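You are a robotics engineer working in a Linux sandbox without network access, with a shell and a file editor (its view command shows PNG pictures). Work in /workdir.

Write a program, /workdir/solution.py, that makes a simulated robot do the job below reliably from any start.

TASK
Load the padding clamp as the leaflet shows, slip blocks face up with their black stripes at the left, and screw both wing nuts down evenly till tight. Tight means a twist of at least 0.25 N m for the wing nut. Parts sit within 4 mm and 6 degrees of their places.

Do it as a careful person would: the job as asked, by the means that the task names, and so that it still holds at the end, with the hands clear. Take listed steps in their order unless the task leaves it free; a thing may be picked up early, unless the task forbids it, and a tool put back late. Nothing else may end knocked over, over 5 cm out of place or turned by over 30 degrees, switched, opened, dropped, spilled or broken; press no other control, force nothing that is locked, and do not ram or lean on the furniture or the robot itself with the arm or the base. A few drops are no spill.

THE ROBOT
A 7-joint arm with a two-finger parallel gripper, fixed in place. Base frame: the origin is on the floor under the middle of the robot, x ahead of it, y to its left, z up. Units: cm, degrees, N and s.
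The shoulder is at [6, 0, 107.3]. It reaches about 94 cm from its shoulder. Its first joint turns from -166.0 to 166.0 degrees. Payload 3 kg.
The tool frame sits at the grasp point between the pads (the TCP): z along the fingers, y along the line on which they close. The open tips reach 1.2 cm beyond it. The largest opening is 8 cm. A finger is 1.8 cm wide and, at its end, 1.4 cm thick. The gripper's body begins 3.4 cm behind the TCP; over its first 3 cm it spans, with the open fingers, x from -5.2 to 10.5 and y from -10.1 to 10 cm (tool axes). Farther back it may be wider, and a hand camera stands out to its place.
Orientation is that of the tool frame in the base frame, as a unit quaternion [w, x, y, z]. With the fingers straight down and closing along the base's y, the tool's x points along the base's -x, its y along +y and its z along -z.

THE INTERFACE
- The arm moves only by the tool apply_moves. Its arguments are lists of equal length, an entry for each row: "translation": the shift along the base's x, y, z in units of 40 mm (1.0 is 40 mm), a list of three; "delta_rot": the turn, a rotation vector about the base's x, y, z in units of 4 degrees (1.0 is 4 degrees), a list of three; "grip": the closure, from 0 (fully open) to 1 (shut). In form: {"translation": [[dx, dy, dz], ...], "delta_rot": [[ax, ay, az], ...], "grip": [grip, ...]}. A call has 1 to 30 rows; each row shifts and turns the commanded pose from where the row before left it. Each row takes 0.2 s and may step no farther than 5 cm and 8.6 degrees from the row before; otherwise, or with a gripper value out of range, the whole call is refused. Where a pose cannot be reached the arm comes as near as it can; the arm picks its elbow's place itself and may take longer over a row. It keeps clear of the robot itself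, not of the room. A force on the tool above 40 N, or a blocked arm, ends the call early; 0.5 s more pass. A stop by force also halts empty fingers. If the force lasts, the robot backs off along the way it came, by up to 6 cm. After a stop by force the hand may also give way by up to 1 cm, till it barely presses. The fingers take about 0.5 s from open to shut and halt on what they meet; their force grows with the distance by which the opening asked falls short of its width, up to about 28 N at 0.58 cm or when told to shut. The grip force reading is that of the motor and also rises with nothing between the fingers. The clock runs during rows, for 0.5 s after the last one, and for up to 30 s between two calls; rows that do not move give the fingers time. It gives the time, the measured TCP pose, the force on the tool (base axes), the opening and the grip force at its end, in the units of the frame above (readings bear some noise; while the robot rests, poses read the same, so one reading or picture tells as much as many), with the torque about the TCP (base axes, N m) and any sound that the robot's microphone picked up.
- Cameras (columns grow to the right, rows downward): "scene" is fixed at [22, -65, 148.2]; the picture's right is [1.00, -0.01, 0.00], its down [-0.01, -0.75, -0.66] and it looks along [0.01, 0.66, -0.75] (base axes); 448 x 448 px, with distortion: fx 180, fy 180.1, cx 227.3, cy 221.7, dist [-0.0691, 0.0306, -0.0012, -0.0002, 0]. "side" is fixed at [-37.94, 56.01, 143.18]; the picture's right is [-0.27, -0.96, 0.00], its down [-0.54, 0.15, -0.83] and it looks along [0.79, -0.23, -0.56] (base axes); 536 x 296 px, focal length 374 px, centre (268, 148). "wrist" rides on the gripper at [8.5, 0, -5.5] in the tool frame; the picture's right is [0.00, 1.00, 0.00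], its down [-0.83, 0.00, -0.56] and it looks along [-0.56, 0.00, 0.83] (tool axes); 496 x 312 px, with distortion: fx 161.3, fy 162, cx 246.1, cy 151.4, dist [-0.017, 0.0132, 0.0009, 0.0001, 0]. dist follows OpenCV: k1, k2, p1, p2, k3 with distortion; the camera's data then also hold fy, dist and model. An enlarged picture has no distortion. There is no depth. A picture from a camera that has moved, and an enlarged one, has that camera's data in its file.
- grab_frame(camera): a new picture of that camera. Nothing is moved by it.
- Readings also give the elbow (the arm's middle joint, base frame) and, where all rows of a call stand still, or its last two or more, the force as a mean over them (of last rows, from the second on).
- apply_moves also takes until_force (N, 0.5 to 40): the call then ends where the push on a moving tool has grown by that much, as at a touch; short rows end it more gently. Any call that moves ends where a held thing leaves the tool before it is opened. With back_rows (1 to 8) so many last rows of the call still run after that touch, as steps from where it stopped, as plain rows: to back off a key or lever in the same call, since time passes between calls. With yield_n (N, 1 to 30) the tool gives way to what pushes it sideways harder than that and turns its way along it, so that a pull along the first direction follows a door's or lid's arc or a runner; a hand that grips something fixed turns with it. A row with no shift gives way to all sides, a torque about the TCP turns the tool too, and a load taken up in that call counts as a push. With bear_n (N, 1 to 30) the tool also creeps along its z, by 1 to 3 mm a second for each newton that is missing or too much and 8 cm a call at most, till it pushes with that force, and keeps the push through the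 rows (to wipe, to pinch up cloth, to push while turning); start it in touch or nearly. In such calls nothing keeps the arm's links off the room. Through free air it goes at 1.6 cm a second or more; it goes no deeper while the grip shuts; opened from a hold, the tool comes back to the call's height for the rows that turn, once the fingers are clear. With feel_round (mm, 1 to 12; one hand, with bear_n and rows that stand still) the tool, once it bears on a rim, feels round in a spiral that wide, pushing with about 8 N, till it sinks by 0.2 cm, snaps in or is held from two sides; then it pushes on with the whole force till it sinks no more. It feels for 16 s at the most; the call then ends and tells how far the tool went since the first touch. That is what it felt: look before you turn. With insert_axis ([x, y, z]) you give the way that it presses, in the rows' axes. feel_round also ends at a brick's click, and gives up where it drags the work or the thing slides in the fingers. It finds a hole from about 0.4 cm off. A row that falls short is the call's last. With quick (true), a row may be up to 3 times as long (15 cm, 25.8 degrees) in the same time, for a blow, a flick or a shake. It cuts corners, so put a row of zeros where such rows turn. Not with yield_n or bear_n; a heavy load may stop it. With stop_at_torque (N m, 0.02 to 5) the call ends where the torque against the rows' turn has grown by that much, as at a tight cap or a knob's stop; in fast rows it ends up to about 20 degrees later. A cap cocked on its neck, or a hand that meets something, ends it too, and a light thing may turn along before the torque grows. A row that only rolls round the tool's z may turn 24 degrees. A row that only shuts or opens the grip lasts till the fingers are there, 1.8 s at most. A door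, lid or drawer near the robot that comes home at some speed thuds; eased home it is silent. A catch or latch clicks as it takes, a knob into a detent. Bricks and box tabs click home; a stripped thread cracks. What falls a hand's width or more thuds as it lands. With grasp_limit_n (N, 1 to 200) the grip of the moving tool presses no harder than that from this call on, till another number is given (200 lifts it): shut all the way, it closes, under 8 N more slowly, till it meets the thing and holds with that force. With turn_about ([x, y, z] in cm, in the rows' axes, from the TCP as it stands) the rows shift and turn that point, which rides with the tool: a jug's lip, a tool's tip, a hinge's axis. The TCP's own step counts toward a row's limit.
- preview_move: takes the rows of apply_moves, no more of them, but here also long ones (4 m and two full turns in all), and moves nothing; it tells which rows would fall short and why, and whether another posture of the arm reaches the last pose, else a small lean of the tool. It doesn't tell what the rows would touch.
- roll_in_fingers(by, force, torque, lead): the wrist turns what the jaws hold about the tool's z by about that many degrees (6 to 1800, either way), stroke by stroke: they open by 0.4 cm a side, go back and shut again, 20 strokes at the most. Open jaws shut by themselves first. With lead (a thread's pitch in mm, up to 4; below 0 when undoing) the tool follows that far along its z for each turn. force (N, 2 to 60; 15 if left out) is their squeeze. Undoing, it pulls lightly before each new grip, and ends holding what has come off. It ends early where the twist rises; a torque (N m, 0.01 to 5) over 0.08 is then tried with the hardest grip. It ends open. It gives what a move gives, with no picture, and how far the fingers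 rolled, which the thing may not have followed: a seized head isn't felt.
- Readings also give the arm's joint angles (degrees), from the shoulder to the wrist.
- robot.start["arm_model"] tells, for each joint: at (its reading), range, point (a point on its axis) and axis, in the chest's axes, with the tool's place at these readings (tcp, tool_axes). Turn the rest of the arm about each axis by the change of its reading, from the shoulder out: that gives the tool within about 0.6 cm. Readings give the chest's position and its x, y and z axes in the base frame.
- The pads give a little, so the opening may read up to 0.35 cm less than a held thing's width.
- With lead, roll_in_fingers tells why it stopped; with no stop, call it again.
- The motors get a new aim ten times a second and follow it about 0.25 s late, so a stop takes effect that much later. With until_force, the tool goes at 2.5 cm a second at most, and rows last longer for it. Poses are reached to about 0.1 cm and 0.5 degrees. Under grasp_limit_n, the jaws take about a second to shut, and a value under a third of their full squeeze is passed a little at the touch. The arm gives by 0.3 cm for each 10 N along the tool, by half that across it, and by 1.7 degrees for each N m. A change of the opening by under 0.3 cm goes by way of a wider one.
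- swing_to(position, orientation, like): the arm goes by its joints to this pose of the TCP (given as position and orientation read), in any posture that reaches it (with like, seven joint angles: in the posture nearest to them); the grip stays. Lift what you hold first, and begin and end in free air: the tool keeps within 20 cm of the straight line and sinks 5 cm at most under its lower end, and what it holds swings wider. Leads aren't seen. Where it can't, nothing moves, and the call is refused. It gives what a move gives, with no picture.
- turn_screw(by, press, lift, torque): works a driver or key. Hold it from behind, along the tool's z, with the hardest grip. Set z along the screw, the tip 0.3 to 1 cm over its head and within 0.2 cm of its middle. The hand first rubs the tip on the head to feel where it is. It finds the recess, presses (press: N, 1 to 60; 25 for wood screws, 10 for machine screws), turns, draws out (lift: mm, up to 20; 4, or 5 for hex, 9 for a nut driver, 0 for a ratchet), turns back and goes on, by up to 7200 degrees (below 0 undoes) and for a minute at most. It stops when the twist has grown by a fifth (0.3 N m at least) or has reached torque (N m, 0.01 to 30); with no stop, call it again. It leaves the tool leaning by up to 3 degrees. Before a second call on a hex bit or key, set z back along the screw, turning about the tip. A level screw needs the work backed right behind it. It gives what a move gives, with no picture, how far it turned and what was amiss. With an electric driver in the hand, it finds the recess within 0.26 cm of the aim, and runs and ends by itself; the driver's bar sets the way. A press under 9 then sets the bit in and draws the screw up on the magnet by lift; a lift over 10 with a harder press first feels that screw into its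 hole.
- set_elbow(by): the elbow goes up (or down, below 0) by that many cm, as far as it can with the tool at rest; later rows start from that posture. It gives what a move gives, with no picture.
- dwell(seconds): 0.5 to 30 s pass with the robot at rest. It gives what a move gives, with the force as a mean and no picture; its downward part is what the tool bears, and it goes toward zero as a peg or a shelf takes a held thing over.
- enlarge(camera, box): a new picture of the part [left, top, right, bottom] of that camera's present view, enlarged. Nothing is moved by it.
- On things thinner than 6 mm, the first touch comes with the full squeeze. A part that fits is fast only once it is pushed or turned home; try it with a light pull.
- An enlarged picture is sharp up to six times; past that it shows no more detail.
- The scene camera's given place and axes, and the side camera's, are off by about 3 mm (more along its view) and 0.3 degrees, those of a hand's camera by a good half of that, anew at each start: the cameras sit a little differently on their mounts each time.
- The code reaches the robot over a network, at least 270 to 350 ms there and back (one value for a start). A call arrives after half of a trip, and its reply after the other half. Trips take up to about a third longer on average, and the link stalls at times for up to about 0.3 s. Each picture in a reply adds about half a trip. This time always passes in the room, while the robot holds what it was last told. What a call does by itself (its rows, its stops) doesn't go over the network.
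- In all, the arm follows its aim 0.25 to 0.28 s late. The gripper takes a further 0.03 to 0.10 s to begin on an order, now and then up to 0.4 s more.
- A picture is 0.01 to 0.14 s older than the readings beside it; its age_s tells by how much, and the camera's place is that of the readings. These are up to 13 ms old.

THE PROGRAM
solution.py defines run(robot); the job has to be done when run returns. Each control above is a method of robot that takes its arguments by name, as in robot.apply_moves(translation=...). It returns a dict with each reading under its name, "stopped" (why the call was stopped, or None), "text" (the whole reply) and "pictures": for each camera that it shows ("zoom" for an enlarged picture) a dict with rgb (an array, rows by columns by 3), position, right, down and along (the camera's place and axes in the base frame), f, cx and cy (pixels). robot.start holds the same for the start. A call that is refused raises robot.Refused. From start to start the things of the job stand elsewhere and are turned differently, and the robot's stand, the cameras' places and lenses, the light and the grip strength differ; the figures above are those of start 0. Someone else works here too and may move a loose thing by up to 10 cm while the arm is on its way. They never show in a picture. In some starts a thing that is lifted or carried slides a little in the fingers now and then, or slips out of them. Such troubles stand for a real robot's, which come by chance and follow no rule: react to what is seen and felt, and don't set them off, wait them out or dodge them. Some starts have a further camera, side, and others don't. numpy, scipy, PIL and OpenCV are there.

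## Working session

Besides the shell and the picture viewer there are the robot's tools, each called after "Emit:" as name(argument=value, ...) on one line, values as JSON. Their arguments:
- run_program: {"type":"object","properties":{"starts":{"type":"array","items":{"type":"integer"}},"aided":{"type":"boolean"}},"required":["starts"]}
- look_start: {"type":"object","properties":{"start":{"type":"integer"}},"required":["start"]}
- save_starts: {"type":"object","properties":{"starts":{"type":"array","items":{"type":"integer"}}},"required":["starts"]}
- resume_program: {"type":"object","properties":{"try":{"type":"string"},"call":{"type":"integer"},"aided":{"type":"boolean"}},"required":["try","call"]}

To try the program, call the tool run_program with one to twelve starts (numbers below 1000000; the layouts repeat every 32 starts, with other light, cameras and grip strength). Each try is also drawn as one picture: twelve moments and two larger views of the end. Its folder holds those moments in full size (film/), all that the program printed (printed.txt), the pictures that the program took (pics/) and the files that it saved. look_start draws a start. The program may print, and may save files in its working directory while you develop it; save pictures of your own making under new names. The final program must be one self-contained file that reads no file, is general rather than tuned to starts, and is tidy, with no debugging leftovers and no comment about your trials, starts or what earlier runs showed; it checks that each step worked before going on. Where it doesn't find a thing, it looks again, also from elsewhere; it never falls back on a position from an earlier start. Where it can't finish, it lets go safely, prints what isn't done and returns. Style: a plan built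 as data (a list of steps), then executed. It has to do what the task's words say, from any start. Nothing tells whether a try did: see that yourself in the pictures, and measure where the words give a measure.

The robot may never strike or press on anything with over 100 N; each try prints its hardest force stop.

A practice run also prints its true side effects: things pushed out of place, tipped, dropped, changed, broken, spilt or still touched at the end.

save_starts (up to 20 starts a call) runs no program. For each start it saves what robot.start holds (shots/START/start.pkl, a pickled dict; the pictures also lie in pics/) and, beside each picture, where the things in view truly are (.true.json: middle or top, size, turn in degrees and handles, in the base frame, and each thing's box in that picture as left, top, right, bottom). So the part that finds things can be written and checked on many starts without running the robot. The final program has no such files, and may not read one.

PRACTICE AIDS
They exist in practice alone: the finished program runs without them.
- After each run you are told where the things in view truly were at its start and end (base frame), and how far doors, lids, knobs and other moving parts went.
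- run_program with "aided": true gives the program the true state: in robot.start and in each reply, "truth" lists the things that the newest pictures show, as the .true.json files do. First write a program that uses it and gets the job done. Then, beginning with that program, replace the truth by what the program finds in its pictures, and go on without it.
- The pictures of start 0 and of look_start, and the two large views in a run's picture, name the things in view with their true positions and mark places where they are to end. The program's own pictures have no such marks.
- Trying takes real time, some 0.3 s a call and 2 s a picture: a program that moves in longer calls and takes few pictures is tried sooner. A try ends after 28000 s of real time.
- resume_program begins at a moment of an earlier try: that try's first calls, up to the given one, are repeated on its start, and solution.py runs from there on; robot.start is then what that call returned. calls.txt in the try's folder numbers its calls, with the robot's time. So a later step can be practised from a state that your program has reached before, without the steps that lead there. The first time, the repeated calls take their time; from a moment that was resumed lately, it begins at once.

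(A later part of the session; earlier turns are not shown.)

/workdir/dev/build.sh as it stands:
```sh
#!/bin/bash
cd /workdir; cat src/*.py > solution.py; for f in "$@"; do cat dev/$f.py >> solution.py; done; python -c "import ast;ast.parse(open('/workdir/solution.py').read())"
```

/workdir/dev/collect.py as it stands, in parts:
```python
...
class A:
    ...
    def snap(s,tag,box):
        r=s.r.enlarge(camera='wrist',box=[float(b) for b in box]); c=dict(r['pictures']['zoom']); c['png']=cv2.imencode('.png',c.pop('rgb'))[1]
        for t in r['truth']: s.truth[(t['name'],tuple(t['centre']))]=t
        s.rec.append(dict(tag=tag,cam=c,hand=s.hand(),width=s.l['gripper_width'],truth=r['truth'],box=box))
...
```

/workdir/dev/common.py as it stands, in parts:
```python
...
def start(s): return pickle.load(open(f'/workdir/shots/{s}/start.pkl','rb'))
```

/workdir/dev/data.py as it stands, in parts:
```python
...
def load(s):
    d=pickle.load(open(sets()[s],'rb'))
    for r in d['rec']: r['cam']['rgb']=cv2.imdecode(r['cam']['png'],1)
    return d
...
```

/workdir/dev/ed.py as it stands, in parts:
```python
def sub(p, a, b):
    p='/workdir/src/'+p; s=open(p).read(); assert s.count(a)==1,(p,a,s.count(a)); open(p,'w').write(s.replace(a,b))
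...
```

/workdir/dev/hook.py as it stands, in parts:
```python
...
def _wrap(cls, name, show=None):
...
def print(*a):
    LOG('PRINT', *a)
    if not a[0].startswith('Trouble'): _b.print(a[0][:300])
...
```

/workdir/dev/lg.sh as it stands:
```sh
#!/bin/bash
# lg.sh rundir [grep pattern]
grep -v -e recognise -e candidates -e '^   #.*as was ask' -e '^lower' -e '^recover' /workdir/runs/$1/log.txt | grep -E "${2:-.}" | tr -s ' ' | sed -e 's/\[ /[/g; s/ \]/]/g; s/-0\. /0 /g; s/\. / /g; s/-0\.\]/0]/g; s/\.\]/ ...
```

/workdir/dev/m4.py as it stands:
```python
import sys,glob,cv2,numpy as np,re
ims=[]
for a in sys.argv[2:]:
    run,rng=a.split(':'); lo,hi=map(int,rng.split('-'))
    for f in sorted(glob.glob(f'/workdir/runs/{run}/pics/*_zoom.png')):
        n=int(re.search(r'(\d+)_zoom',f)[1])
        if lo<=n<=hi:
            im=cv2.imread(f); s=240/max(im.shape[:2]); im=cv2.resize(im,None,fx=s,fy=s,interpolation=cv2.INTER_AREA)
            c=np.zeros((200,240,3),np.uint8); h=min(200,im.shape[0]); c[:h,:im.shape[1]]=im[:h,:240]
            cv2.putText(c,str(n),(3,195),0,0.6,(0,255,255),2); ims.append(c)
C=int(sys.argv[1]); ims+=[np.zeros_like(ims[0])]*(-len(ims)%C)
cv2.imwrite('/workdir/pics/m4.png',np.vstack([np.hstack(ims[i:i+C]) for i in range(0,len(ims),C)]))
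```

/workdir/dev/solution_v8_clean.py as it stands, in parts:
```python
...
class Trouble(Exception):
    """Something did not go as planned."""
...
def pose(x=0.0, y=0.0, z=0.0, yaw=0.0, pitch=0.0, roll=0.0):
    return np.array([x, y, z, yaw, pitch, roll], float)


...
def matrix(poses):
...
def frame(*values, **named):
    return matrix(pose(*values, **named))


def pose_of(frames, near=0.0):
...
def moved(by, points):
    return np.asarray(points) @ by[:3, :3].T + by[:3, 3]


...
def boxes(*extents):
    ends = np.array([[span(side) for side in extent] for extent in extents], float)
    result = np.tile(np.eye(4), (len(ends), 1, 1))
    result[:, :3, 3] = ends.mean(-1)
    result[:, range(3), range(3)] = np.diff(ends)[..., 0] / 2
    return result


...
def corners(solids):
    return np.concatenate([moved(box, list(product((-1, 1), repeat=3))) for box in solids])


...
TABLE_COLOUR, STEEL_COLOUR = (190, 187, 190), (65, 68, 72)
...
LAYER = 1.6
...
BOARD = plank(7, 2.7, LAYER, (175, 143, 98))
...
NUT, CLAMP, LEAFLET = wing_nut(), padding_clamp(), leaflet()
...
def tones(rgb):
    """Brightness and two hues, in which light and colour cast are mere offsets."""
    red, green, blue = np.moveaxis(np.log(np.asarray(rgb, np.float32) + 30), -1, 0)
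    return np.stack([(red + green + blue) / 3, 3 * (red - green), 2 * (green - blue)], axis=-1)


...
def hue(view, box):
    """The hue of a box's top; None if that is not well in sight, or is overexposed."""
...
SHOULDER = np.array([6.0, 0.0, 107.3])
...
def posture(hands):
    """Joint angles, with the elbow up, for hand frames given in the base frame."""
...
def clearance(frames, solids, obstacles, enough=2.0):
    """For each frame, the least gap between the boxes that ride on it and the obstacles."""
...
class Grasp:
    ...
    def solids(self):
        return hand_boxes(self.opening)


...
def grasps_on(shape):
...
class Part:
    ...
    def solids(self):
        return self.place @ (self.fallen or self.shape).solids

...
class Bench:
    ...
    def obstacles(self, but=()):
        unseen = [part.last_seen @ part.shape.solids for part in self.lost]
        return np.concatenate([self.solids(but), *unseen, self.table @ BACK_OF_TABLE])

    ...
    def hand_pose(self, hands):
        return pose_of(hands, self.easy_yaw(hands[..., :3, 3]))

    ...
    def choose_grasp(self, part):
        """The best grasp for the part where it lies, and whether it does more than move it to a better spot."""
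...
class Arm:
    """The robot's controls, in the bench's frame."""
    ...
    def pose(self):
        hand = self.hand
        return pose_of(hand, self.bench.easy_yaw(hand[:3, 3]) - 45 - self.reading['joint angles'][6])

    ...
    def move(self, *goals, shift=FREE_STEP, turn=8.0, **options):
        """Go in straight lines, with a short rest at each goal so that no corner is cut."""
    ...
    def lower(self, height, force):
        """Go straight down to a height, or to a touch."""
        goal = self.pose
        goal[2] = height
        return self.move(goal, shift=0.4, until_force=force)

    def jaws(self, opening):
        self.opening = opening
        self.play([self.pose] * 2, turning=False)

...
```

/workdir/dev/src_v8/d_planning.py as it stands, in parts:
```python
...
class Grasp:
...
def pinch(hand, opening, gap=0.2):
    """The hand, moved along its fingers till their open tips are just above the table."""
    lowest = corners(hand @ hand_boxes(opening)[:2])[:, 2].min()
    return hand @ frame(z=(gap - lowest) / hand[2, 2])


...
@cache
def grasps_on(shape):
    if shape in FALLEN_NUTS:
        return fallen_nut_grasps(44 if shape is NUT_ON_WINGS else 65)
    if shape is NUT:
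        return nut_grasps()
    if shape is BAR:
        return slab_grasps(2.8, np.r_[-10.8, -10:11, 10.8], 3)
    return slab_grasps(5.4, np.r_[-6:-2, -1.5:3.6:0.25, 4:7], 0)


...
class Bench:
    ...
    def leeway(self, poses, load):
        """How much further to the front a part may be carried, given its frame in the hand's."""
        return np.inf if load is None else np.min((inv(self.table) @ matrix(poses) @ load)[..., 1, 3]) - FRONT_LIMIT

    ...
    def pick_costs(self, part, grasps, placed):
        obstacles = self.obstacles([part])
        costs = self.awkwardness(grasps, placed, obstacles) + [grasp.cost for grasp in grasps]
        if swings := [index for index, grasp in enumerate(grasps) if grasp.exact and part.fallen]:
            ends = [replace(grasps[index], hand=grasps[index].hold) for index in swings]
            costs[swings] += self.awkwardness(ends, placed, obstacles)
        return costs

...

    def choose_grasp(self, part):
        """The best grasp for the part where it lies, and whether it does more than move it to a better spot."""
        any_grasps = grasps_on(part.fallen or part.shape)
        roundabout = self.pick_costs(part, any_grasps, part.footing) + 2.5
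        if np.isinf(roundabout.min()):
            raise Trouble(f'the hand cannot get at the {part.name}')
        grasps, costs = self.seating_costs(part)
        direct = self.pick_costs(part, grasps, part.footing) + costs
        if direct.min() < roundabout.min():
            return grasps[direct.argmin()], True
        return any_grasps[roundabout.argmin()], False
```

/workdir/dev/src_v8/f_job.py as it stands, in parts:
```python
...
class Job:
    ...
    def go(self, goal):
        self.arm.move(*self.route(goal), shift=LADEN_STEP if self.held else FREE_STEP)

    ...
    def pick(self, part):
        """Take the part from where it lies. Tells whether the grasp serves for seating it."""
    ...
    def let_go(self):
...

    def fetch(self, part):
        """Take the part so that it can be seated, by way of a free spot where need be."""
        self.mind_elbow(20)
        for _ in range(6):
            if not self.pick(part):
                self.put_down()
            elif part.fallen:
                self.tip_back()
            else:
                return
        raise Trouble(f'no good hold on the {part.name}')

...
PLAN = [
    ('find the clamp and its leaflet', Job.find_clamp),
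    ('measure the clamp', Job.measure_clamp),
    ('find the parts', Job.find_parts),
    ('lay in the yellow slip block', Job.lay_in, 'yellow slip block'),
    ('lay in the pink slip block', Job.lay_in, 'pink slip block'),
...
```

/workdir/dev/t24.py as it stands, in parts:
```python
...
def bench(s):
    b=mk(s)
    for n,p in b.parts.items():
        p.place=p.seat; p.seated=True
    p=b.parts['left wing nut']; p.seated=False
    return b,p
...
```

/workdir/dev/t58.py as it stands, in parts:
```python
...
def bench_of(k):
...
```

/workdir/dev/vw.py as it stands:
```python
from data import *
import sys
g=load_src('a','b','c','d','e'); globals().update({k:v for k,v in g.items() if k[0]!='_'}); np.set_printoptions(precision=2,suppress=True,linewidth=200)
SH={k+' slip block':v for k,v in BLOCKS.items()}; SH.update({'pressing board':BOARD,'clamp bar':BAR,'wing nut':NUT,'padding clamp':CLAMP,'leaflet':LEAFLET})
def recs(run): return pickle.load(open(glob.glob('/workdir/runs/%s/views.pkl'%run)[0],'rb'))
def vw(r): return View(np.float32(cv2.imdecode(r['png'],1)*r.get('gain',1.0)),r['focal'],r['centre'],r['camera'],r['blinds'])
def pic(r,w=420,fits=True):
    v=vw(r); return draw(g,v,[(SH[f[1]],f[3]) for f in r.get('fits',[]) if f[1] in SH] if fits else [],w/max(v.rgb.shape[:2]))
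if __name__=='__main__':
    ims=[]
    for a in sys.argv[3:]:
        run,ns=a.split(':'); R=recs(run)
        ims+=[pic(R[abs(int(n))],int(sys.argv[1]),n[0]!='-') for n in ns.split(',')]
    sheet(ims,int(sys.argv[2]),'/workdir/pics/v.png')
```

```bash
cd /workdir && python dev/m4.py 5 082_start133823:135-185; cat dev/t58.py | head -40
```

```text
from data import *
g=load_src(); globals().update({k:v for k,v in g.items() if k[0]!='_'}); np.set_printoptions(precision=1,suppress=True,linewidth=200)
import json,sys
LAY=pickle.load(open('/workdir/dev/lay2.pkl','rb')); NL=pickle.load(open('/workdir/dev/lay.pkl','rb'))
def bench_of(k):
    L=LAY[k]; c=[t for t in L if t['name']=='padding clamp'][0]; b=Bench(); b.origin=frame(*c['centre'][:2],76,c['yaw'])
    F=lambda t: inv(b.origin)@frame(*t['centre'][:2],76,t['yaw'])
    nuts=[t for t in NL[k] if t['name']=='wing nut']
    for n,p in b.parts.items():
        if p.shape is NUT: p.place=F(nuts.pop()) if nuts else None
        else: p.place=F([t for t in L if t['name'].endswith(n)][0])
    lf=[t for t in L if t['name']=='leaflet']
    if lf: b.leaflet=F(lf[0])@frame(0,-16.85)
    return b
def path(b,p,grasp,start,goal):
    solids=np.concatenate([hand_boxes(grasp.width),inv(grasp.hand)@p.shape.solids])
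    r=b.route(start,goal,solids,inv(grasp.hand)); P=np.concatenate([line(a,c,1.5,6) for a,c in zip([start]+r,r)])
    return r,(matrix(P)@inv(grasp.hand))[:,:3,3]
def sim(k):
    b=bench_of(k); out=[]
    order=list(b.parts.values()); nuts=sorted([p for p in order[6:] if p.place is not None],key=lambda p:p.place[1,3])
    for p,x in zip(nuts,(STUD_X,-STUD_X)): p.seat=frame(x,0,STUD_TOP)
    for p in order[:6]+nuts:
        for _ in range(3):
            grasp,direct=b.choose_grasp(p); start=b.hand_pose(p.place@grasp.hand); was=p.place; p.place=None
            if grasp.hold is not None: grasp=replace(grasp,hand=grasp.hold,opening=grasp.width+.8)
            if direct: break
            ch=[]
            for spot in islice(b.free_spots(p,grasp,was),15):
                with suppress(Trouble): ch.append((spot,*path(b,p,grasp,start,b.hand_pose(spot@grasp.hand)+pose(z=.6))))
            spot,r,C=min(ch,key=lambda c: round(np.max(c[1],axis=0)[2])); p.place=spot
            if p.shape is not NUT or C[:,2].max()>1: out.append('%s MOVE g%s %s->%s ymin %.0f zmax %.0f'%(p.name[:7],pose_of(grasp.hand)[[0,4]],pose_of(was)[[0,1,3]],pose_of(spot)[[0,1,3]],C[:,1].min(),C[:,2].max()))
        if p.shape is NUT: goal=pose(*p.seat[:3,3],b.easy_yaw(p.seat[:3,3])+135)+pose(z=3.4)
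        else:
            nearest=wrap(0,pose_of(was)[3],p.shape.period); (landing,),_=b.landings(p,[grasp],[nearest,nearest+p.shape.period])
            above=b.hand_pose(frame(z=STUD_TOP+3,yaw=pose_of(landing)[3])@grasp.hand); goal=above+pose(yaw=np.copysign(20,b.easy_yaw(above[:3])-above[3]))
        r,C=path(b,p,grasp,start,goal)
        if C[:,1].min()<min(-13,was[1,3]-.5) or r[0][2]>12: out.append('%s IN y0 %.0f ymin %.0f lift %.0f'%(p.name[:7],was[1,3],C[:,1].min(),r[0][2]))
        p.place,p.seated=p.seat,True
    return k,outTraceback (most recent call last):
  File "/workdir/dev/m4.py", line 11, in <module>
    C=int(sys.argv[1]); ims+=[np.zeros_like(ims[0])]*(-len(ims)%C)
                                            ~~~^^^
IndexError: list index out of range
```

View /workdir/pics/m4.png

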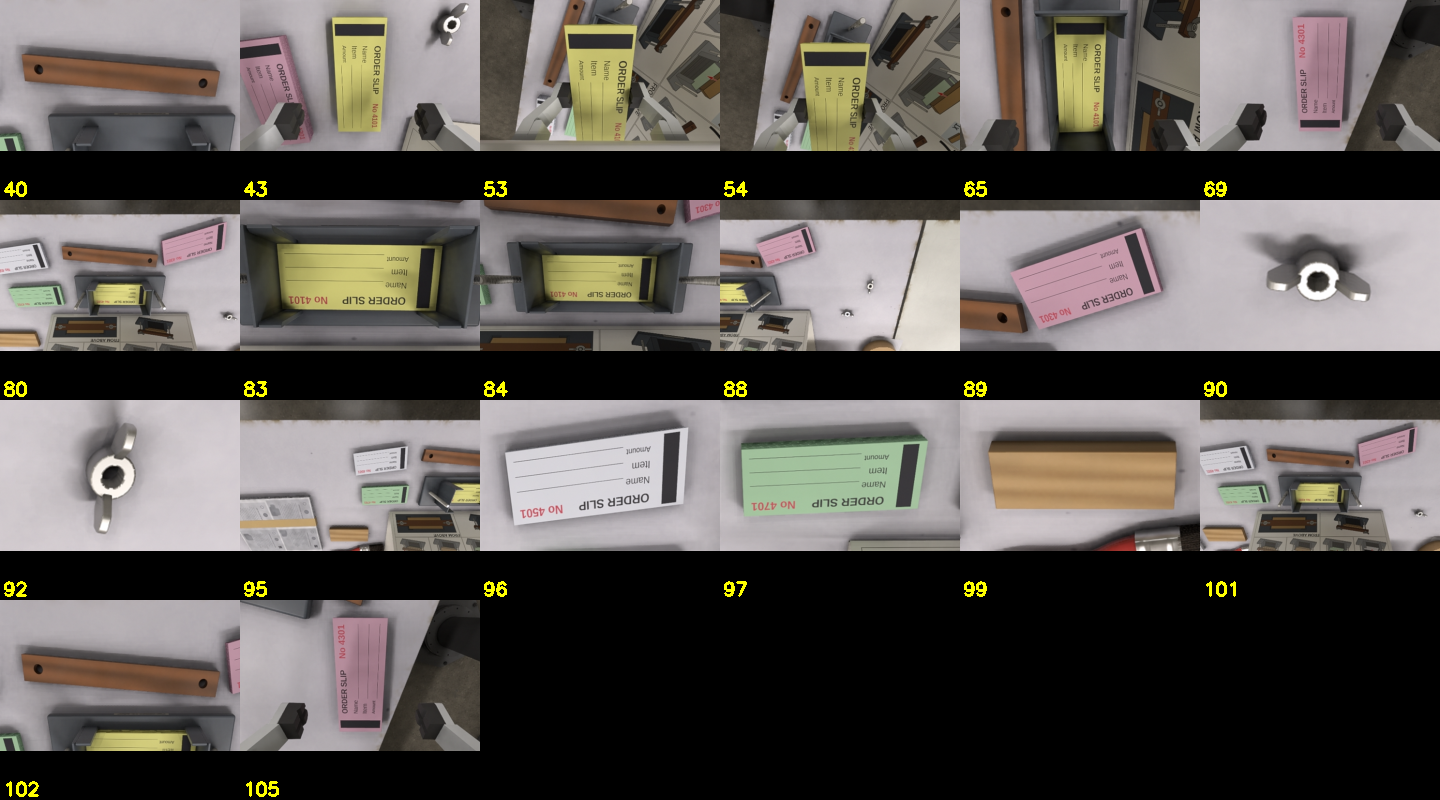

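```bash
cd /workdir && python dev/m4.py 5 084_start133823:125-175; cat > dev/t61.py <<'EOF'
exec(open('/workdir/dev/t58.py').read().split('def path')[0])
k=133823%32; b=bench_of(k); p=b.parts['pressing board']
for n,q in b.parts.items():
    if 'slip' in n: q.place,q.seated=q.seat,True
print(pose_of(p.place)); p.place=inv(b.origin)@frame(84.8,32.4,76,-34); print(pose_of(p.place), moved(inv(b.origin),SHOULDER))
G=grasps_on(p.shape); H=p.place@np.array([x.hand for x in G]); room=clearance(H,np.array([x.solids for x in G]),b.obstacles([p]),1.2); P=b.hand_pose(H)
J=posture(b.origin@matrix(P)); J7=posture(b.origin@matrix(P+pose(z=7)))
for i in np.argsort(-J[:,3])[:25]: print(pose_of(G[i].hand),'room %.1f'%room[i],J[i],J7[i,3].round())
print()
ok=np.flatnonzero(room>0.3)
for i in ok[np.argsort(-J[ok,3])][:10]: print(pose_of(G[i].hand),'room %.1f'%room[i],J[i],J7[i,3].round())
EOF
cd dev && python t61.py; python - <<'EOF'
import pickle
s=pickle.load(open('/workdir/shots/0/start.pkl','rb')); print([ (j['range']) for j in s['arm_model']['joints']] if 'joints' in s['arm_model'] else s['arm_model'])
EOF
```

```text
[34.  10.3  0.   1.  -0.   0. ]
[35.1 17.7  0.  11.  -0.   0. ] [  2.3 -61.   31.3]
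[  -6.8    0.     2.2 -180.    42.    -0. ] room -6.9 [ 31.9  69.    0.   57.4 -54.5  48.6 -78.2] 63.0
[  -6.4    0.     1.8 -180.    42.    -0. ] room -7.1 [ 31.6  70.    0.   56.2 -54.4  48.6 -78.6] 63.0
[  -5.8    0.     2.2 -180.    42.    -0. ] room -7.0 [ 31.2  70.2   0.   55.3 -54.   48.7 -79.6] 62.0
[  -6.6    0.     2.2 -180.    32.    -0. ] room -6.2 [ 30.5  69.5   0.   54.9 -40.   48.1 -90.2] 60.0
[  -5.4    0.     1.8 -180.    42.    -0. ] room -7.3 [ 31.   71.3   0.   54.  -53.8  48.7 -80. ] 61.0
[  -6.3    0.     1.8 -180.    32.    -0. ] room -6.4 [ 30.3  70.5   0.   53.8 -39.9  48.2 -90.4] 60.0
[  -6.5    0.     2.2 -180.    28.     0. ] room -5.7 [ 30.   70.2   0.   53.1 -34.   49.  -95.1] 59.0
[  -4.8    0.     2.2 -180.    42.    -0. ] room -7.0 [ 30.6  71.6   0.   53.  -53.4  48.9 -81.1] 60.0
[  -5.6    0.     2.2 -180.    32.    -0. ] room -5.8 [ 29.9  71.    0.   52.3 -39.3  48.7 -91.6] 58.0
[  -6.3    0.     1.8 -180.    28.     0. ] room -5.7 [ 29.9  71.1   0.   52.  -33.9  49.1 -95.3] 58.0
[  -4.4    0.     1.8 -180.    42.    -0. ] room -7.0 [ 30.4  72.7   0.   51.5 -53.2  48.9 -81.6] 59.0
[  -5.3    0.     1.8 -180.    32.    -0. ] room -5.8 [ 29.7  72.    0.   51.1 -39.2  48.8 -91.9] 57.0
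[  -6.4    0.     2.2 -180.    24.     0. ] room -4.8 [ 29.5  71.2   0.   50.6 -28.1  50.5 -99.8] 56.0
[  -3.8    0.     2.2 -180.    42.    -0. ] room -6.6 [ 30.   73.1   0.   50.4 -52.7  49.1 -82.6] 58.0
[  -5.5    0.     2.2 -180.    28.     0. ] room -5.0 [ 29.4  71.8   0.   50.2 -33.4  49.8 -96.5] 56.0
[  -6.2    0.     1.8 -180.    24.     0. ] room -4.8 [  29.4   72.1    0.    49.5  -28.1   50.6 -100.1] 55.0
[  -4.6    0.     2.2 -180.    32.    -0. ] room -5.3 [ 29.3  72.7   0.   49.4 -38.6  49.3 -93.2] 56.0
[  -5.3    0.     1.8 -180.    28.     0. ] room -5.0 [ 29.3  72.8   0.   48.9 -33.2  49.9 -96.8] 55.0
[  -3.4    0.     1.8 -180.    42.    -0. ] room -6.6 [ 29.7  74.3   0.   48.7 -52.4  49.2 -83.2] 57.0
[  -4.3    0.     1.8 -180.    32.    -0. ] room -5.3 [ 29.1  73.7   0.   48.  -38.4  49.5 -93.6] 55.0
[ -6.3   0.    2.1   0.  -20.    0. ] room -5.2 [ 29.   72.7   0.   47.3 -22.5  52.9  75.6] 53.0
[  -6.3    0.     2.1 -180.    20.     0. ] room -3.9 [  29.    72.7    0.    47.3  -22.5   52.9 -104.4] 53.0
[  -5.4    0.     2.2 -180.    24.     0. ] room -4.1 [  28.9   73.1    0.    47.2  -27.5   51.6 -101.3] 53.0
[  -4.5    0.     2.2 -180.    28.     0. ] room -4.4 [ 28.8  73.7   0.   46.8 -32.6  50.8 -98.1] 53.0
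[ -6.2   0.    1.7   0.  -20.    0. ] room -5.0 [ 28.9  73.6   0.   46.1 -22.4  53.   75.4] 52.0

[1.6 0.  2.  0.  6.  0. ] room 1.2 [20.5 79.2  0.  30.6  5.1 73.7 52.9] 31.0
[ 1.6  0.   1.7  0.  12.   0. ] room 1.2 [19.4 79.2  0.  30.6  9.8 77.6 50.7] 31.0
[ 1.7  0.   1.8  0.  24.   0. ] room 1.2 [17.2 78.9  0.  30.6 18.5 86.3 47.4] 31.0
[ 1.9  0.   2.2  0.  24.   0. ] room 1.2 [17.1 78.7  0.  30.6 18.5 86.6 47.4] 31.0
[ 1.8  0.   1.8  0.  28.   0. ] room 1.2 [16.4 79.   0.  30.6 21.2 89.2 46.6] 31.0
[ 2.   0.   2.2  0.  28.   0. ] room 1.2 [16.3 78.7  0.  30.6 21.2 89.5 46.6] 31.0
[-5.6  0.   2.2  0.  24.   0. ] room 1.1 [21.  79.1  0.  30.6 19.5 85.  50.7] 31.0
[  -4.9   -0.     1.6 -180.   -10.     0. ] room 1.2 [  23.3   79.6    0.    30.6    8.7   75.4 -125.3] 31.0
[1.  0.  1.6 0.  6.  0. ] room 1.2 [20.7 79.5  0.  30.6  5.1 73.4 53.1] 31.0
[ 3.1  0.   1.7  0.  16.   0. ] room 1.2 [17.9 78.9  0.  30.6 12.7 80.7 48.7] 31.0
{'at': [14.71, -37.03, 1.06, 147.16, 0.68, 69.87, 15.32], 'range': [[-164.0, 164.0], [-99.0, 99.0], [-164.0, 164.0], [6.0, 174.0], [-164.0, 164.0], [-33.0, 179.0], [-209.0, 119.0]], 'point': [[6.0, 0.0, 0.0], [6.0, 0.0, 0.0], [-12.41, -4.83, 25.23], [-6.08, -3.01, 30.19], [31.41, 7.36, 24.72], [31.41, 7.36, 24.72], [39.89, 9.69, 14.02]], 'axis': [[0.0, 0.0, 1.0], [-0.2539, 0.9672, 0.0], [-0.5825, -0.1529, 0.7983], [-0.2682, 0.9633, -0.0112], [0.9055, 0.2481, -0.3442], [-0.2643, 0.9644, 0.0], [0.0, 0.0, -1.0]], 'slides': [False, False, False, False, False, False, False], 'tcp': [39.89, 9.69, 4.02], 'tool_axes': [[-1.0, -0.0001, 0.0], [-0.0001, 1.0, 0.0], [0.0, 0.0, -1.0]]}
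```

View /workdir/pics/m4.png

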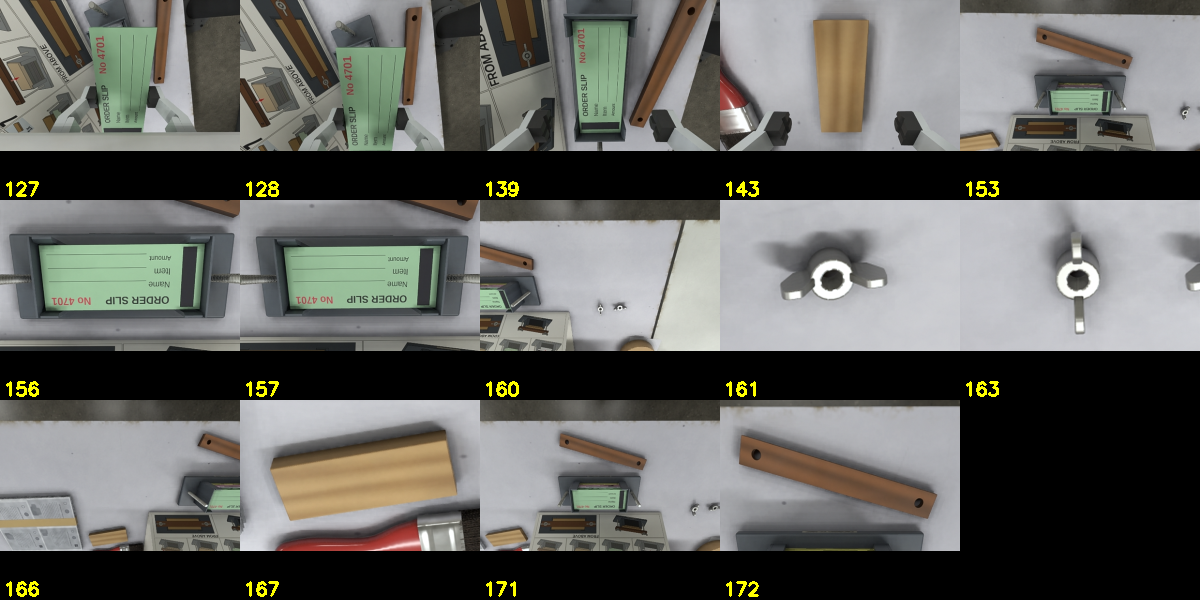

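```bash
cd /workdir/dev && nproc && grep -h -i -o '"name": "paste brush"[^}]*' -r ../shots/*/pics/*.true.json | head -1 | cut -c1-400; python - <<'EOF'
import json,glob
for f in glob.glob('/workdir/shots/*/pics/*.true.json'):
    d=json.load(open(f)); T=d if isinstance(d,list) else [v for v in d.values() if isinstance(v,list)][0]
    t=[t for t in T if 'brush' in t['name'] or 'glue' in t['name']]
    if len(t)>1: print(t); break
EOF
cat > t62.py <<'EOF'
exec(open('/workdir/dev/t58.py').read().split('def path')[0])
from multiprocessing import Pool
BRUSH=frame(32,24.8,0,8)@boxes((11,2.5,(0,1.6)))
def sim(k):
    b=bench_of(k); rng=np.random.default_rng(k); out=[]
    for p in list(b.parts.values())[:6]:
        was=p.place; n=0
        for _ in range(300):
            a,r=rng.uniform(0,7),rng.uniform(4,10)
            p.place=frame(r*np.cos(a),r*np.sin(a))@was@frame(yaw=rng.uniform(-12,12))
            if clearance(p.place[None],p.shape.solids,np.concatenate([b.obstacles([p]),BRUSH]))[0]<0.7 or corners(p.solids)[:,1].min()<-19: continue
            try: b.choose_grasp(p); ok=True
            except Trouble: ok=False
            out.append((k,p.name,ok,pose_of(p.place)[[0,1,3]])); n+=1
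            if n==12: break
        p.place,p.seated=p.seat,True
    return out
if __name__=='__main__':
    with Pool(4) as P: R=sum(P.map(sim,range(32)),[])
    pickle.dump(R,open('moved.pkl','wb'))
    for n in dict.fromkeys(r[1] for r in R):
        r=[x for x in R if x[1]==n]; bad=[x for x in r if not x[2]]; print(n,len(bad),len(r),' '.join('%d%s'%(x[0],x[3].round().astype(int)) for x in bad[:30]))
EOF
time OMP_NUM_THREADS=1 python t62.py
```

```text
2
"name": "paste brush", "centre": [77.1, 36.1, 76.8], "size": [22.0, 5.1, 1.7], "yaw": 143.0, "tilt": 0, "foot_top_z": [76.0, 77.7], "handles": [[82.2, 32.2, 76.8]]
[{'name': 'paste brush', 'centre': [77.1, 36.1, 76.8], 'size': [22.0, 5.1, 1.7], 'yaw': 143.0, 'tilt': 0, 'foot_top_z': [76.0, 77.7], 'handles': [[82.2, 32.2, 76.8]], 'box': [248, 187, 289, 223]}, {'name': 'glue bottle', 'centre': [75.7, 51.6, 84.7], 'size': [6.6, 4.2, 17.5], 'yaw': 155.0, 'tilt': 0, 'foot_top_z': [76.0, 93.5]}]
yellow slip block 5 384 7[-26   1   2] 17[-25  -3   8] 23[-30  -3  -2] 26[-26  -5   1] 29[-20   1 -21]
pink slip block 0 384 
white slip block 2 384 21[ 22  -6 -13] 21[ 20  -6 -14]
green slip block 2 384 20[30  2 -8] 23[30  6 -9]
pressing board 21 384 5[  38   17 -175] 5[  37   14 -176] 5[ 39  14 175] 5[ 39  13 177] 13[43 19 -3] 22[34 15  8] 22[35 18 -1] 22[31 14 -3] 24[  34   18 -176] 24[  31   16 -172] 24[  33   18 -172] 24[ 39  13 174] 26[ 45  13 -87] 30[ 39  15 142] 30[ 38  14 140] 30[ 35  15 146] 31[32 16 11] 31[35 16 -5] 31[29 15 -7] 31[35 16 -1] 31[39 13 -9]
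clamp bar 1 384 18[ 2 -7 -1]
real	1m26.310s
user	2m39.630s
sys	0m9.052s
```

```bash
cd /workdir/dev && cat > e.py <<'EOF'
from ed import *
sub('d_planning.py', '''@cache
def grasps_on(shape):''', '''def presses_on(slab):
    """The ways in which the shut finger tips can rest on a slab's top."""
    return [Grasp(frame(z=slab.top) @ pinch(frame(offset, 0, 1.3, yaw, pitch), 0, 0), 0, 0, abs(offset) / 5 + pitch / 30)
            for offset, yaw, pitch in product((0, -2.5, 2.5, -5, 5), range(0, 360, 15), range(0, 51, 10))]


@cache
def grasps_on(shape):''')
sub('d_planning.py', '''    def choose_grasp(self, part):''', '''    def within_grasp(self, part, placed):
        return np.isfinite(self.pick_costs(part, grasps_on(part.shape), placed).min())

    def choose_drag(self, part):
        """A press on the slab's top, and the place within grasp to which it can draw the slab."""
        presses = presses_on(part.shape)
        for length, bearing in product((6, 10), (0, -30, 30, -60, 60, -90, 90)):
            way = matrix(np.outer(np.linspace(0, length, 5), pose(*-frame(yaw=bearing)[:2, 1]))) @ part.place
            room = clearance(way, part.shape.solids, self.obstacles([part]))
            if (room.min() > min(room[0], 0.6) - 0.1 and self.leeway([pose()], way[-1]) > 0
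                    and all(self.within_grasp(part, placed) for placed in way[-2:])):
                costs = sum(self.pick_costs(part, presses, placed) for placed in way)
                if np.isfinite(costs.min()):
                    return presses[costs.argmin()], way[-1]
        raise Trouble(f'the hand cannot get at the {part.name}')

    def choose_grasp(self, part):''')
sub('f_job.py', '''    def fetch(self, part):''', '''    def drag(self, part):
        """Draw a slab out into the open, under a light press of the shut fingers."""
        arm, (press, goal) = self.arm, self.bench.choose_drag(part)
        start, end = (self.bench.hand_pose(placed @ press.hand) for placed in (part.place, goal))
        self.go(start + pose(z=3))
        arm.jaws(0)
        if not arm.lower(start[2] - 0.6, 3) or arm.pose[2] > start[2] + 0.6:
            raise Trouble(f'the fingers missed the {part.name}')
        arm.move(arm.pose + pose(*(end - start)[:2]), shift=0.5, bear_n=5, insert_axis=[0, 0, -1])
        self.let_go()
        part.place = goal

    def fetch(self, part):''')
sub('f_job.py', '''            if not self.pick(part):
''', '''            if part.shape is not NUT and not self.bench.within_grasp(part, part.footing):
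                self.drag(part)
            elif not self.pick(part):
''')
EOF
python e.py; cat > x12.py <<'EOF'

# resume with the four blocks already in the clamp
def _seat(job):
    for n, p in job.parts.items():
        if 'slip' in n: p.place, p.seated = p.seat, True
PLAN[:] = [PLAN[0], ('seat', _seat), PLAN[1], PLAN[2], PLAN[7]]
EOF
cat >> t61.py <<'EOF'
import time; t=time.time(); pr,goal=b.choose_drag(p); print(pose_of(pr.hand),pose_of(goal),posture((b.origin@p.place@pr.hand)[None]),time.time()-t)
EOF
python t61.py | tail -1; cat spy.py hook.py | head -80; cd ..; dev/build.sh spy hook x12; sed -n 170,174p runs/084_start133823/calls.txt
```

```text
[  -0.   -0.    3. -150.   20.    0.] [35.1 11.7  0.  11.  -0.   0. ] [[  23.6   76.9    0.    40.6  -12.9   45.4 -144.7]] 0.19791269302368164


# ================================================================ development only
import pickle as _pickle, time as _time, traceback as _tb
np.set_printoptions(precision=2, suppress=True, linewidth=220)
import builtins as _b
def LOG(*x):
    with open('log.txt', 'a') as f: _b.print(*x, file=f)
class Spy:
    def __init__(s, r):
        s.r = r; s.start = r.start; s.Refused = r.Refused; s.n = 0; s.truth = list(r.start.get('truth', [])); s.all = list(s.truth); s.t = 0
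    def __getattr__(s, name):
        f = getattr(s.r, name)
        def call(**k):
            l = f(**k); s.n += 1; s.t = l.get('time_s', s.t)
            if name in ('enlarge', 'grab_frame') and 'truth' in l: s.truth = list(l['truth']); s.all += s.truth
            odd = {a: b for a, b in l.items() if 'heard' in a or 'reach' in a}
            if l.get('stopped') or odd: LOG('   #%d' % s.n, (l.get('stopped') or '')[:70], odd or '', l.get('wrist_force'))
            return l
        return call
def true_frames(truth, bench, name):
    return [(inv(bench.origin) @ frame(*t['centre'], t['yaw']), t.get('tilt', 0)) for t in truth if t['name'].endswith(name)]

# ---- hooks
_run = run; _J = {}; _REC = []
_NAMES = {id(v): k + ' slip block' for k, v in BLOCKS.items()}; _NAMES.update({id(BOARD): 'pressing board', id(BAR): 'clamp bar', id(NUT): 'wing nut', id(CLAMP): 'padding clamp', id(LEAFLET): 'leaflet'}); _NAMES.update({id(s): 'nut' for s in FALLEN_NUTS})
_best_fit = best_fit
def _err(shape, placed):
    j = _J['job']; name = _NAMES.get(id(shape), 'padding clamp'); h = corners(shape.solids)[:, 2].max() / 2; c = placed @ frame(z=h)
    F = true_frames(j.arm.robot.truth, j.bench, name)
    if not F: return ''
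    T, tilt = min(F, key=lambda f: norm((f[0] - c)[:3, 3]))
    return 'err %s %.1f tilt %s' % ((c - T)[:3, 3], wrap(pose_of(c)[3] - pose_of(T)[3], 0, shape.period), tilt)
def best_fit(view, shape, guesses, freedom, reach):
    placed, q = _best_fit(view, shape, guesses, freedom, reach)
    who = [f.name for f in _tb.extract_stack() if f.name not in ('w', 'best_fit', '<listcomp>')][-2:]
    LOG('  fit', '/'.join(who), 'v%d' % getattr(view, 'n', len(_REC) - 1), _NAMES.get(id(shape), 'padding clamp'), 'q %.2f' % q, pose_of(placed), 'd', pose_of(inv(guesses[0]) @ placed) if len(guesses) else 0, _err(shape, placed))
    _REC[getattr(view, 'n', -1)].setdefault('fits', []).append((who, _NAMES.get(id(shape), 'padding clamp'), np.array(guesses), placed, q))
    return placed, q
_look = Arm.look
def _look2(self, *a):
    v = _look(self, *a); v.n = len(_REC)
    _REC.append(dict(png=cv2.imencode('.png', np.uint8(np.round(v.rgb / self.gain)))[1], gain=self.gain, focal=v.focal, centre=v.centre, camera=v.camera, blinds=v.blinds, truth=self.robot.truth, origin=self.bench.origin, hand=self.hand, call=self.robot.n))
    return v
Arm.look = _look2
def _wrap(cls, name, show=None):
    f = getattr(cls, name)
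    def w(self, *a, **k):
        j = _J['job']; r = j.arm.robot
        try: out = f(self, *a, **k)
        except Trouble as e:
            LOG('!', name, '#%d' % r.n, e); raise
        LOG(name, '#%d t%.0f' % (r.n, r.t), j.arm.pose, 'w', j.arm.width, 'j3', j.arm.reading['joint angles'][2], show(self, out, *a) if show else ''); return out
    setattr(cls, name, w)
_wrap(Bench, 'choose_grasp', lambda s, o, p: '%s %s w%.1f c%.1f %s' % (p.name, pose_of(o[0].hand), o[0].width, o[0].cost, o[1]))
for _n in ('pick', 'insert', 'put_down', 'recover'): _wrap(Job, _n, lambda s, *a: (s.arm.reading['wrist_force'], s.arm.reading['finger_force']))
_wrap(Job, 'stroke', lambda s, o, c: '%s turned %.0f drag %.2f %s' % (c.nut.name, c.turned, c.drag, c.tight))
_wrap(Job, 'pull_up', lambda s, o, c: (s.arm.reading['ft_torque'][2], o))
_wrap(Arm, 'lower', lambda s, o, *a: o)
_init = Job.__init__
def _init2(self, robot): _J['job'] = self; _init(self, robot)
Job.__init__ = _init2
def run(robot):
    r = Spy(robot); t0 = _time.process_time()
    try: _run(r)
    except Exception: LOG(_tb.format_exc()); print('CRASH', _tb.format_exc()[-300:])
    LOG('end', r.n, r.t, 'cpu %.0f' % (_time.process_time() - t0)); _pickle.dump(_REC, open('views.pkl', 'wb'))
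def print(*a):
    LOG('PRINT', *a)
    if not a[0].startswith('Trouble'): _b.print(a[0][:300])
_SNAP = {}
_attempt = attempt
def _snap(job):
    b = job.bench
    _SNAP[job.arm.robot.n] = _pickle.dumps(dict(bench={k: v for k, v in vars(b).items() if k != 'parts'}, mount=job.arm.mount, hue=job.colour_cast,
        parts={n: (p.place, p.seated) for n, p in job.parts.items()}, screws={n: {k: v for k, v in vars(s).items() if k != 'nut'} for n, s in job.screws.items()}))
    _pickle.dump(_SNAP, open('snap.pkl', 'wb'))
def attempt(job, *a):
    _snap(job); return _attempt(job, *a)
def restore(robot, blob):
170 396.4 s enlarge
171 397.2 s enlarge
172 404.6 s apply_moves
173 406.3 s swing_to
174 406.6 s enlarge
```

Emit:
resume_program(try="084_start133823", call=173, aided=true)

```text
start 133823: the program ran to its end; ended at 406 s after 0 calls; force stops 0; side effects: none; picture: runs/085_start133823/film.png
truly, at the start (base frame, cm): yellow slip block middle [27.1, 62.4, 76.8], turned -44.0 degrees; pink slip block middle [22.4, 53.5, 76.8], turned 126.0 degrees; white slip block middle [62.3, 14.8, 76.8], turned 121.0 degrees; green slip block middle [70.0, 24.2, 76.8], turned 128.0 degrees; plywood pressing board middle [78.8, 27.9, 76.8], turned -44.0 degrees; brown clamp bar middle [39.3, 38.2, 76.7], turned -60.0 degrees; wing nut middle [29.3, 71.2, 77.0], turned 48.0 degrees; wing nut middle [24.5, 75.4, 77.0], turned 144.0 degrees; padding clamp middle [47.5, 44.7, 81.9], turned -45.0 degrees
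truly, at the end (base frame, cm): yellow slip block middle [47.6, 44.7, 78.4], turned -45.0 degrees; pink slip block middle [47.6, 44.7, 80.0], turned -45.0 degrees; white slip block middle [47.6, 44.7, 81.6], turned -45.0 degrees; green slip block middle [47.4, 44.7, 83.2], turned -45.0 degrees; plywood pressing board middle [84.8, 32.4, 76.8], turned -34.0 degrees; brown clamp bar middle [39.3, 38.2, 76.7], turned -60.0 degrees; wing nut middle [29.3, 71.2, 77.0], turned 48.0 degrees; wing nut middle [24.5, 75.4, 77.0], turned 144.0 degrees
CRASH
```

```bash
cd /workdir; tail -8 runs/085_start133823/log.txt; sed -n 146,170p runs/084_start133823/calls.txt | tr '\n' ';'
```

```text
    self.arm = Arm(robot, self.bench)
               ~~~^^^^^^^^^^^^^^^^^^^
  File "solution.py", line 888, in __init__
    self.lens, self.gain = robot.start['pictures']['wrist'], 1.0
                           ~~~~~~~~~~~~~~~~~~~~~~~^^^^^^^^^
KeyError: 'wrist'

end 0 0 cpu 0
146 345.4 s apply_moves;147 345.8 s enlarge;148 349.1 s apply_moves;149 349.4 s enlarge;150 350.2 s enlarge;151 357.6 s apply_moves;152 359.3 s swing_to;153 359.6 s enlarge;154 366.8 s enlarge;155 367.6 s enlarge;156 372.8 s apply_moves;157 374.6 s swing_to;158 375.0 s enlarge;159 376.3 s enlarge;160 382.3 s apply_moves;161 383.8 s swing_to;162 384.1 s enlarge;163 385.7 s enlarge;164 387.9 s apply_moves;165 389.2 s apply_moves;166 390.4 s apply_moves;167 392.3 s apply_moves;168 392.7 s enlarge;169 396.1 s apply_moves;170 396.4 s enlarge;
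```

Emit:
resume_program(try="084_start133823", call=172, aided=true)

```text
start 133823: the program ran to its end; ended at 405 s after 0 calls; force stops 0; side effects: none; picture: runs/086_start133823/film.png
truly, at the start (base frame, cm): yellow slip block middle [27.1, 62.4, 76.8], turned -44.0 degrees; pink slip block middle [22.4, 53.5, 76.8], turned 126.0 degrees; white slip block middle [62.3, 14.8, 76.8], turned 121.0 degrees; green slip block middle [70.0, 24.2, 76.8], turned 128.0 degrees; plywood pressing board middle [78.8, 27.9, 76.8], turned -44.0 degrees; brown clamp bar middle [39.3, 38.2, 76.7], turned -60.0 degrees; wing nut middle [29.3, 71.2, 77.0], turned 48.0 degrees; wing nut middle [24.5, 75.4, 77.0], turned 144.0 degrees; padding clamp middle [47.5, 44.7, 81.9], turned -45.0 degrees
truly, at the end (base frame, cm): yellow slip block middle [47.6, 44.7, 78.4], turned -45.0 degrees; pink slip block middle [47.6, 44.7, 80.0], turned -45.0 degrees; white slip block middle [47.6, 44.7, 81.6], turned -45.0 degrees; green slip block middle [47.4, 44.7, 83.2], turned -45.0 degrees; plywood pressing board middle [84.8, 32.4, 76.8], turned -34.0 degrees; brown clamp bar middle [39.3, 38.2, 76.7], turned -60.0 degrees; wing nut middle [29.3, 71.2, 77.0], turned 48.0 degrees; wing nut middle [24.5, 75.4, 77.0], turned 144.0 degrees
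CRASH
```

```bash
cd /workdir; dev/lg.sh 086_start133823 | grep -v "q 0\.[0-6]" | tail -32
```

```text
Traceback (most recent call last):
 File "solution.py", line 1528, in run
 try: _run(r)
 ~~~~^^^
 File "solution.py", line 1458, in run
 job = Job(robot)
 File "solution.py", line 1524, in _init2
 def _init2(self, robot): _J['job'] = self; _init(self, robot)
 ~~~~~^^^^^^^^^^^^^
 File "solution.py", line 1010, in __init__
 self.arm = Arm(robot, self.bench)
 ~~~^^^^^^^^^^^^^^^^^^^
 File "solution.py", line 888, in __init__
 self.lens, self.gain = robot.start['pictures']['wrist'], 1.0
 ~~~~~~~~~~~~~~~~~~~~~~~^^^^^^^^^
KeyError: 'wrist'
PRINT CRASH solution.py", line 1010, in __init__
 self.arm = Arm(robot, self.bench)
 ~~~^^^^^^^^^^^^^^^^^^^
 File "solution.py", line 888, in __init__
 self.lens, self.gain = robot.start['pictures']['wrist'], 1.0
 ~~~~~~~~~~~~~~~~~~~~~~~^^^^^^^^^
KeyError: 'wrist'
end 0 0 cpu 0
```

```bash
cd /workdir; sed -n '/^def restore/,$p' dev/hook.py; cat >> dev/x12.py <<'EOF'
_run3 = run
def run(robot):
    if 'wrist' not in robot.start['pictures']:
        robot.start['pictures'].update(robot.grab_frame(camera='wrist')['pictures'])
    _run3(robot)
_wrap(Job, 'drag'); _wrap(Job, 'let_go')
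_play = Arm.play
def _play2(self, poses, turning=True, **o):
    r = _play(self, poses, turning, **o)
    if 'insert_axis' in o or (o and self.opening == 0 and self.width < 0.2): LOG('play', o, self.pose, self.reading['wrist_force'], self.reading['text'][:160].replace('\n', ' '))
    return r
Arm.play = _play2
EOF
dev/build.sh spy hook x12
```

```text
def restore(robot, blob):
    d = _pickle.loads(blob); robot.start = {**robot.start, **robot.grab_frame(camera='wrist')}
    job = Job(robot); vars(job.bench).update(d['bench']); job.arm.mount = d['mount']; job.colour_cast = d['hue']
    for n, (pl, s) in d['parts'].items(): job.parts[n].place, job.parts[n].seated = pl, s
    for n, s in d['screws'].items(): job.screws[n] = Screw(job.parts[n], **s)
    return job
```

Emit:
resume_program(try="084_start133823", call=172, aided=true)

```text
start 133823: the program ran to its end; ended at 1204 s after 223 calls; force stops 0; side effects: none; picture: runs/087_start133823/film.png
truly, at the start (base frame, cm): yellow slip block middle [27.1, 62.4, 76.8], turned -44.0 degrees; pink slip block middle [22.4, 53.5, 76.8], turned 126.0 degrees; white slip block middle [62.3, 14.8, 76.8], turned 121.0 degrees; green slip block middle [70.0, 24.2, 76.8], turned 128.0 degrees; plywood pressing board middle [78.8, 27.9, 76.8], turned -44.0 degrees; brown clamp bar middle [39.3, 38.2, 76.7], turned -60.0 degrees; wing nut middle [29.3, 71.2, 77.0], turned 48.0 degrees; wing nut middle [24.5, 75.4, 77.0], turned 144.0 degrees; padding clamp middle [47.5, 44.7, 81.9], turned -45.0 degrees
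truly, at the end (base frame, cm): yellow slip block middle [47.6, 44.7, 78.4], turned -45.0 degrees; pink slip block middle [47.6, 44.7, 80.0], turned -45.0 degrees; white slip block middle [47.6, 44.7, 81.6], turned -45.0 degrees; green slip block middle [47.4, 44.7, 83.2], turned -45.0 degrees; plywood pressing board middle [84.8, 32.4, 76.8], turned -34.0 degrees; brown clamp bar middle [39.3, 38.2, 76.7], turned -60.0 degrees; wing nut middle [29.3, 71.2, 77.0], turned 48.0 degrees; wing nut middle [24.5, 75.4, 77.0], turned 144.0 degrees; padding clamp middle [47.5, 44.7, 81.9], turned -45.0 degrees; leaflet middle [59.4, 56.6, 89.3], turned -45.0 degrees; red wrapped booklet pack middle [70.3, 70.8, 98.1], turned 135.0 degrees; red wrapped booklet pack middle [70.4, 71.0, 94.7], turned 135.0 degrees
Not done: find the parts; lay on the pressing board
```

```bash
cd /workdir; dev/lg.sh 087_start133823 | grep -v "q 0\.[0-6]" | tail -26
```

```text
fit_slab/fit_loose v74 clamp bar q 0.90 [-1.23 -10.24 -0.11 165.41 -0.32 -6.22] d [0.3 -0.3 -0.11 -2.59 -0.32 -6.22] err [0.01 0.1 -0.11] 0.5 tilt 0
fit_slab/fit_loose v75 pressing board q 0.97 [35.13 17.56 0 11.22] d [-0.15 0.6 0 -0.78] err [0.05 -0.01 0] 0.3 tilt 0
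fit_slab/fit_loose v75 pressing board q 0.98 [35.14 17.37 0.31 11.9 1.15 0.2] d [-0.18 0.42 0.31 -0.1 1.15 0.2] err [0.08 -0.2 0.31] 1.0 tilt 0
PRINT Trouble: the pressing board is not in sight
let_go #194 t1107 [37.99 1.72 36.83 89.93 -8.08 0] w 7.97 j3 -5.3 
recover/follow_clamp v76 padding clamp q 0.95 [0.02 0.04 0 -0.01] d [0.02 0.04 0 -0.01] err [0.05 0.07 0] 0.1 tilt 0
confirm/fit_nut v78 wing nut q 0.83 [-38.03 5.51 0 8.95] d [0.07 0.09 0 -45.05] err [-0.04 0.01 0.03] 0.1 tilt 0
confirm/fit_nut v79 wing nut q 0.85 [-31.66 5.9 0 93.21] d [0.06 0.1 0 30.21] err [-0.03 -0.01 0.03] 0.3 tilt 0
fit_slab/fit_loose v80 pressing board q 0.95 [35.16 17.6 0 11.27] d [0.15 0.59 0 -6.73] err [0.08 0.03 0] 0.4 tilt 0
fit_slab/fit_loose v80 pressing board q 0.96 [35.12 17.41 0.26 11.8 0.8 0.49] d [0.05 0.42 0.26 -6.2 0.8 0.49] err [0.06 -0.17 0.26] 0.9 tilt 0
fit_slab/fit_loose v81 clamp bar q 0.97 [-1.21 -10.36 0 165.35] d [0.26 -0.19 0 -2.65] err [0.05 0.06 0] 0.5 tilt 0
fit_slab/fit_loose v81 clamp bar q 0.98 [-1.22 -10.29 0.18 165.28 0.97 -4.05] d [0.28 -0.26 0.18 -2.72 0.97 -4.05] err [0.02 0.09 0.17] 0.4 tilt 0
fit_slab/fit_loose v83 clamp bar q 0.97 [-1.25 -10.32 0 165.45] d [-0.09 -0.3 0 -2.55] err [0.01 0.1 0] 0.6 tilt 0
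fit_slab/fit_loose v83 clamp bar q 0.99 [-1.35 -10.4 0.35 165.65 -0.6 -0.54] d [-0.01 -0.21 0.35 -2.35 -0.6 -0.54] err [-0.08 0.01 0.35] 0.8 tilt 0
fit_slab/fit_loose v84 pressing board q 0.85 [35.2 16.57 0 11.59] d [0.67 0.23 0 -0.41] err [0.13 -1 0] 0.7 tilt 0
fit_slab/fit_loose v84 pressing board q 0.99 [34.82 17.21 0.46 11.69 0.48 0.33] d [0.42 0.94 0.46 -0.31 0.48 0.33] err [-0.25 -0.37 0.46] 0.8 tilt 0
fit_slab/fit_loose v84 clamp bar q 0.89 [-1.27 -10.44 0 165.43] d [0.3 -0.1 0 -2.57] err [-0.01 -0.02 0] 0.6 tilt 0
fit_slab/fit_loose v84 clamp bar q 0.91 [-1.21 -10.32 0.08 165.39 0.15 -5.82] d [0.26 -0.23 0.08 -2.61 0.15 -5.82] err [0.04 0.03 0.08] 0.5 tilt 0
fit_slab/fit_loose v85 pressing board q 0.97 [35.12 17.55 0 11.19] d [-0.16 0.6 0 -0.81] err [0.04 -0.02 0] 0.3 tilt 0
fit_slab/fit_loose v85 pressing board q 0.98 [35.13 17.41 0.24 11.07 -0.15 0.32] d [-0.18 0.45 0.24 -0.93 -0.15 0.32] err [0.06 -0.17 0.24] 0.2 tilt 0
fit_slab/fit_loose v85 pressing board q 0.70 [53.27 10.18 0.59 -1.81 -7.77 -23.59] d [1.07 -0.02 0.59 -1.81 -7.77 -23.59] err [18.11 -7.07 0.51] -12.7 tilt 0
PRINT Trouble: the pressing board is not in sight
let_go #220 t1198 [37.93 1.69 36.57 90.05 -8.09 -0.26] w 7.97 j3 -4.9 
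recover/follow_clamp v86 padding clamp q 0.94 [-0.05 0.08 0 -0.03] d [-0.05 0.08 0 -0.03] err [-0.01 0.11 0] 0.1 tilt 0
PRINT Not done: find the parts; lay on the pressing board
end 222 1202.6 cpu 379
```

```bash
cd /workdir/dev; cat > t63.py <<'EOF'
from vw import *
R=recs('087_start133823'); S=pickle.load(open('/workdir/runs/087_start133823/snap.pkl','rb')); print('cast used',pickle.loads(S[max(S)])['hue'])
r=R[80]; v=vw(r); f=[f for f in r['fits'] if f[1]=='pressing board' and f[4]>.9][0]
print('board hue - nominal',hue(v,f[3]@BOARD.solids[0])-tones(BOARD.colour)[1:])
v=vw(R[76]); print('bare steel - nominal',hue(v,boxes(((8,11.5),4,(0,LAYER)))[0])-tones(STEEL_COLOUR)[1:])
EOF
python t63.py
```

```text
cast used [-0.48  0.43]
board hue - nominal [-0.03 -0.04]
bare steel - nominal [-0.01  0.03]
```

```bash
cd /workdir; sed -i 's/^def _seat(job):/def _seat(job):\n    job.colour_cast = np.zeros(2)/' dev/x12.py; echo "ATTEMPTS = 3" >> dev/x12.py; dev/build.sh spy hook x12
```

```text
(no output)
```

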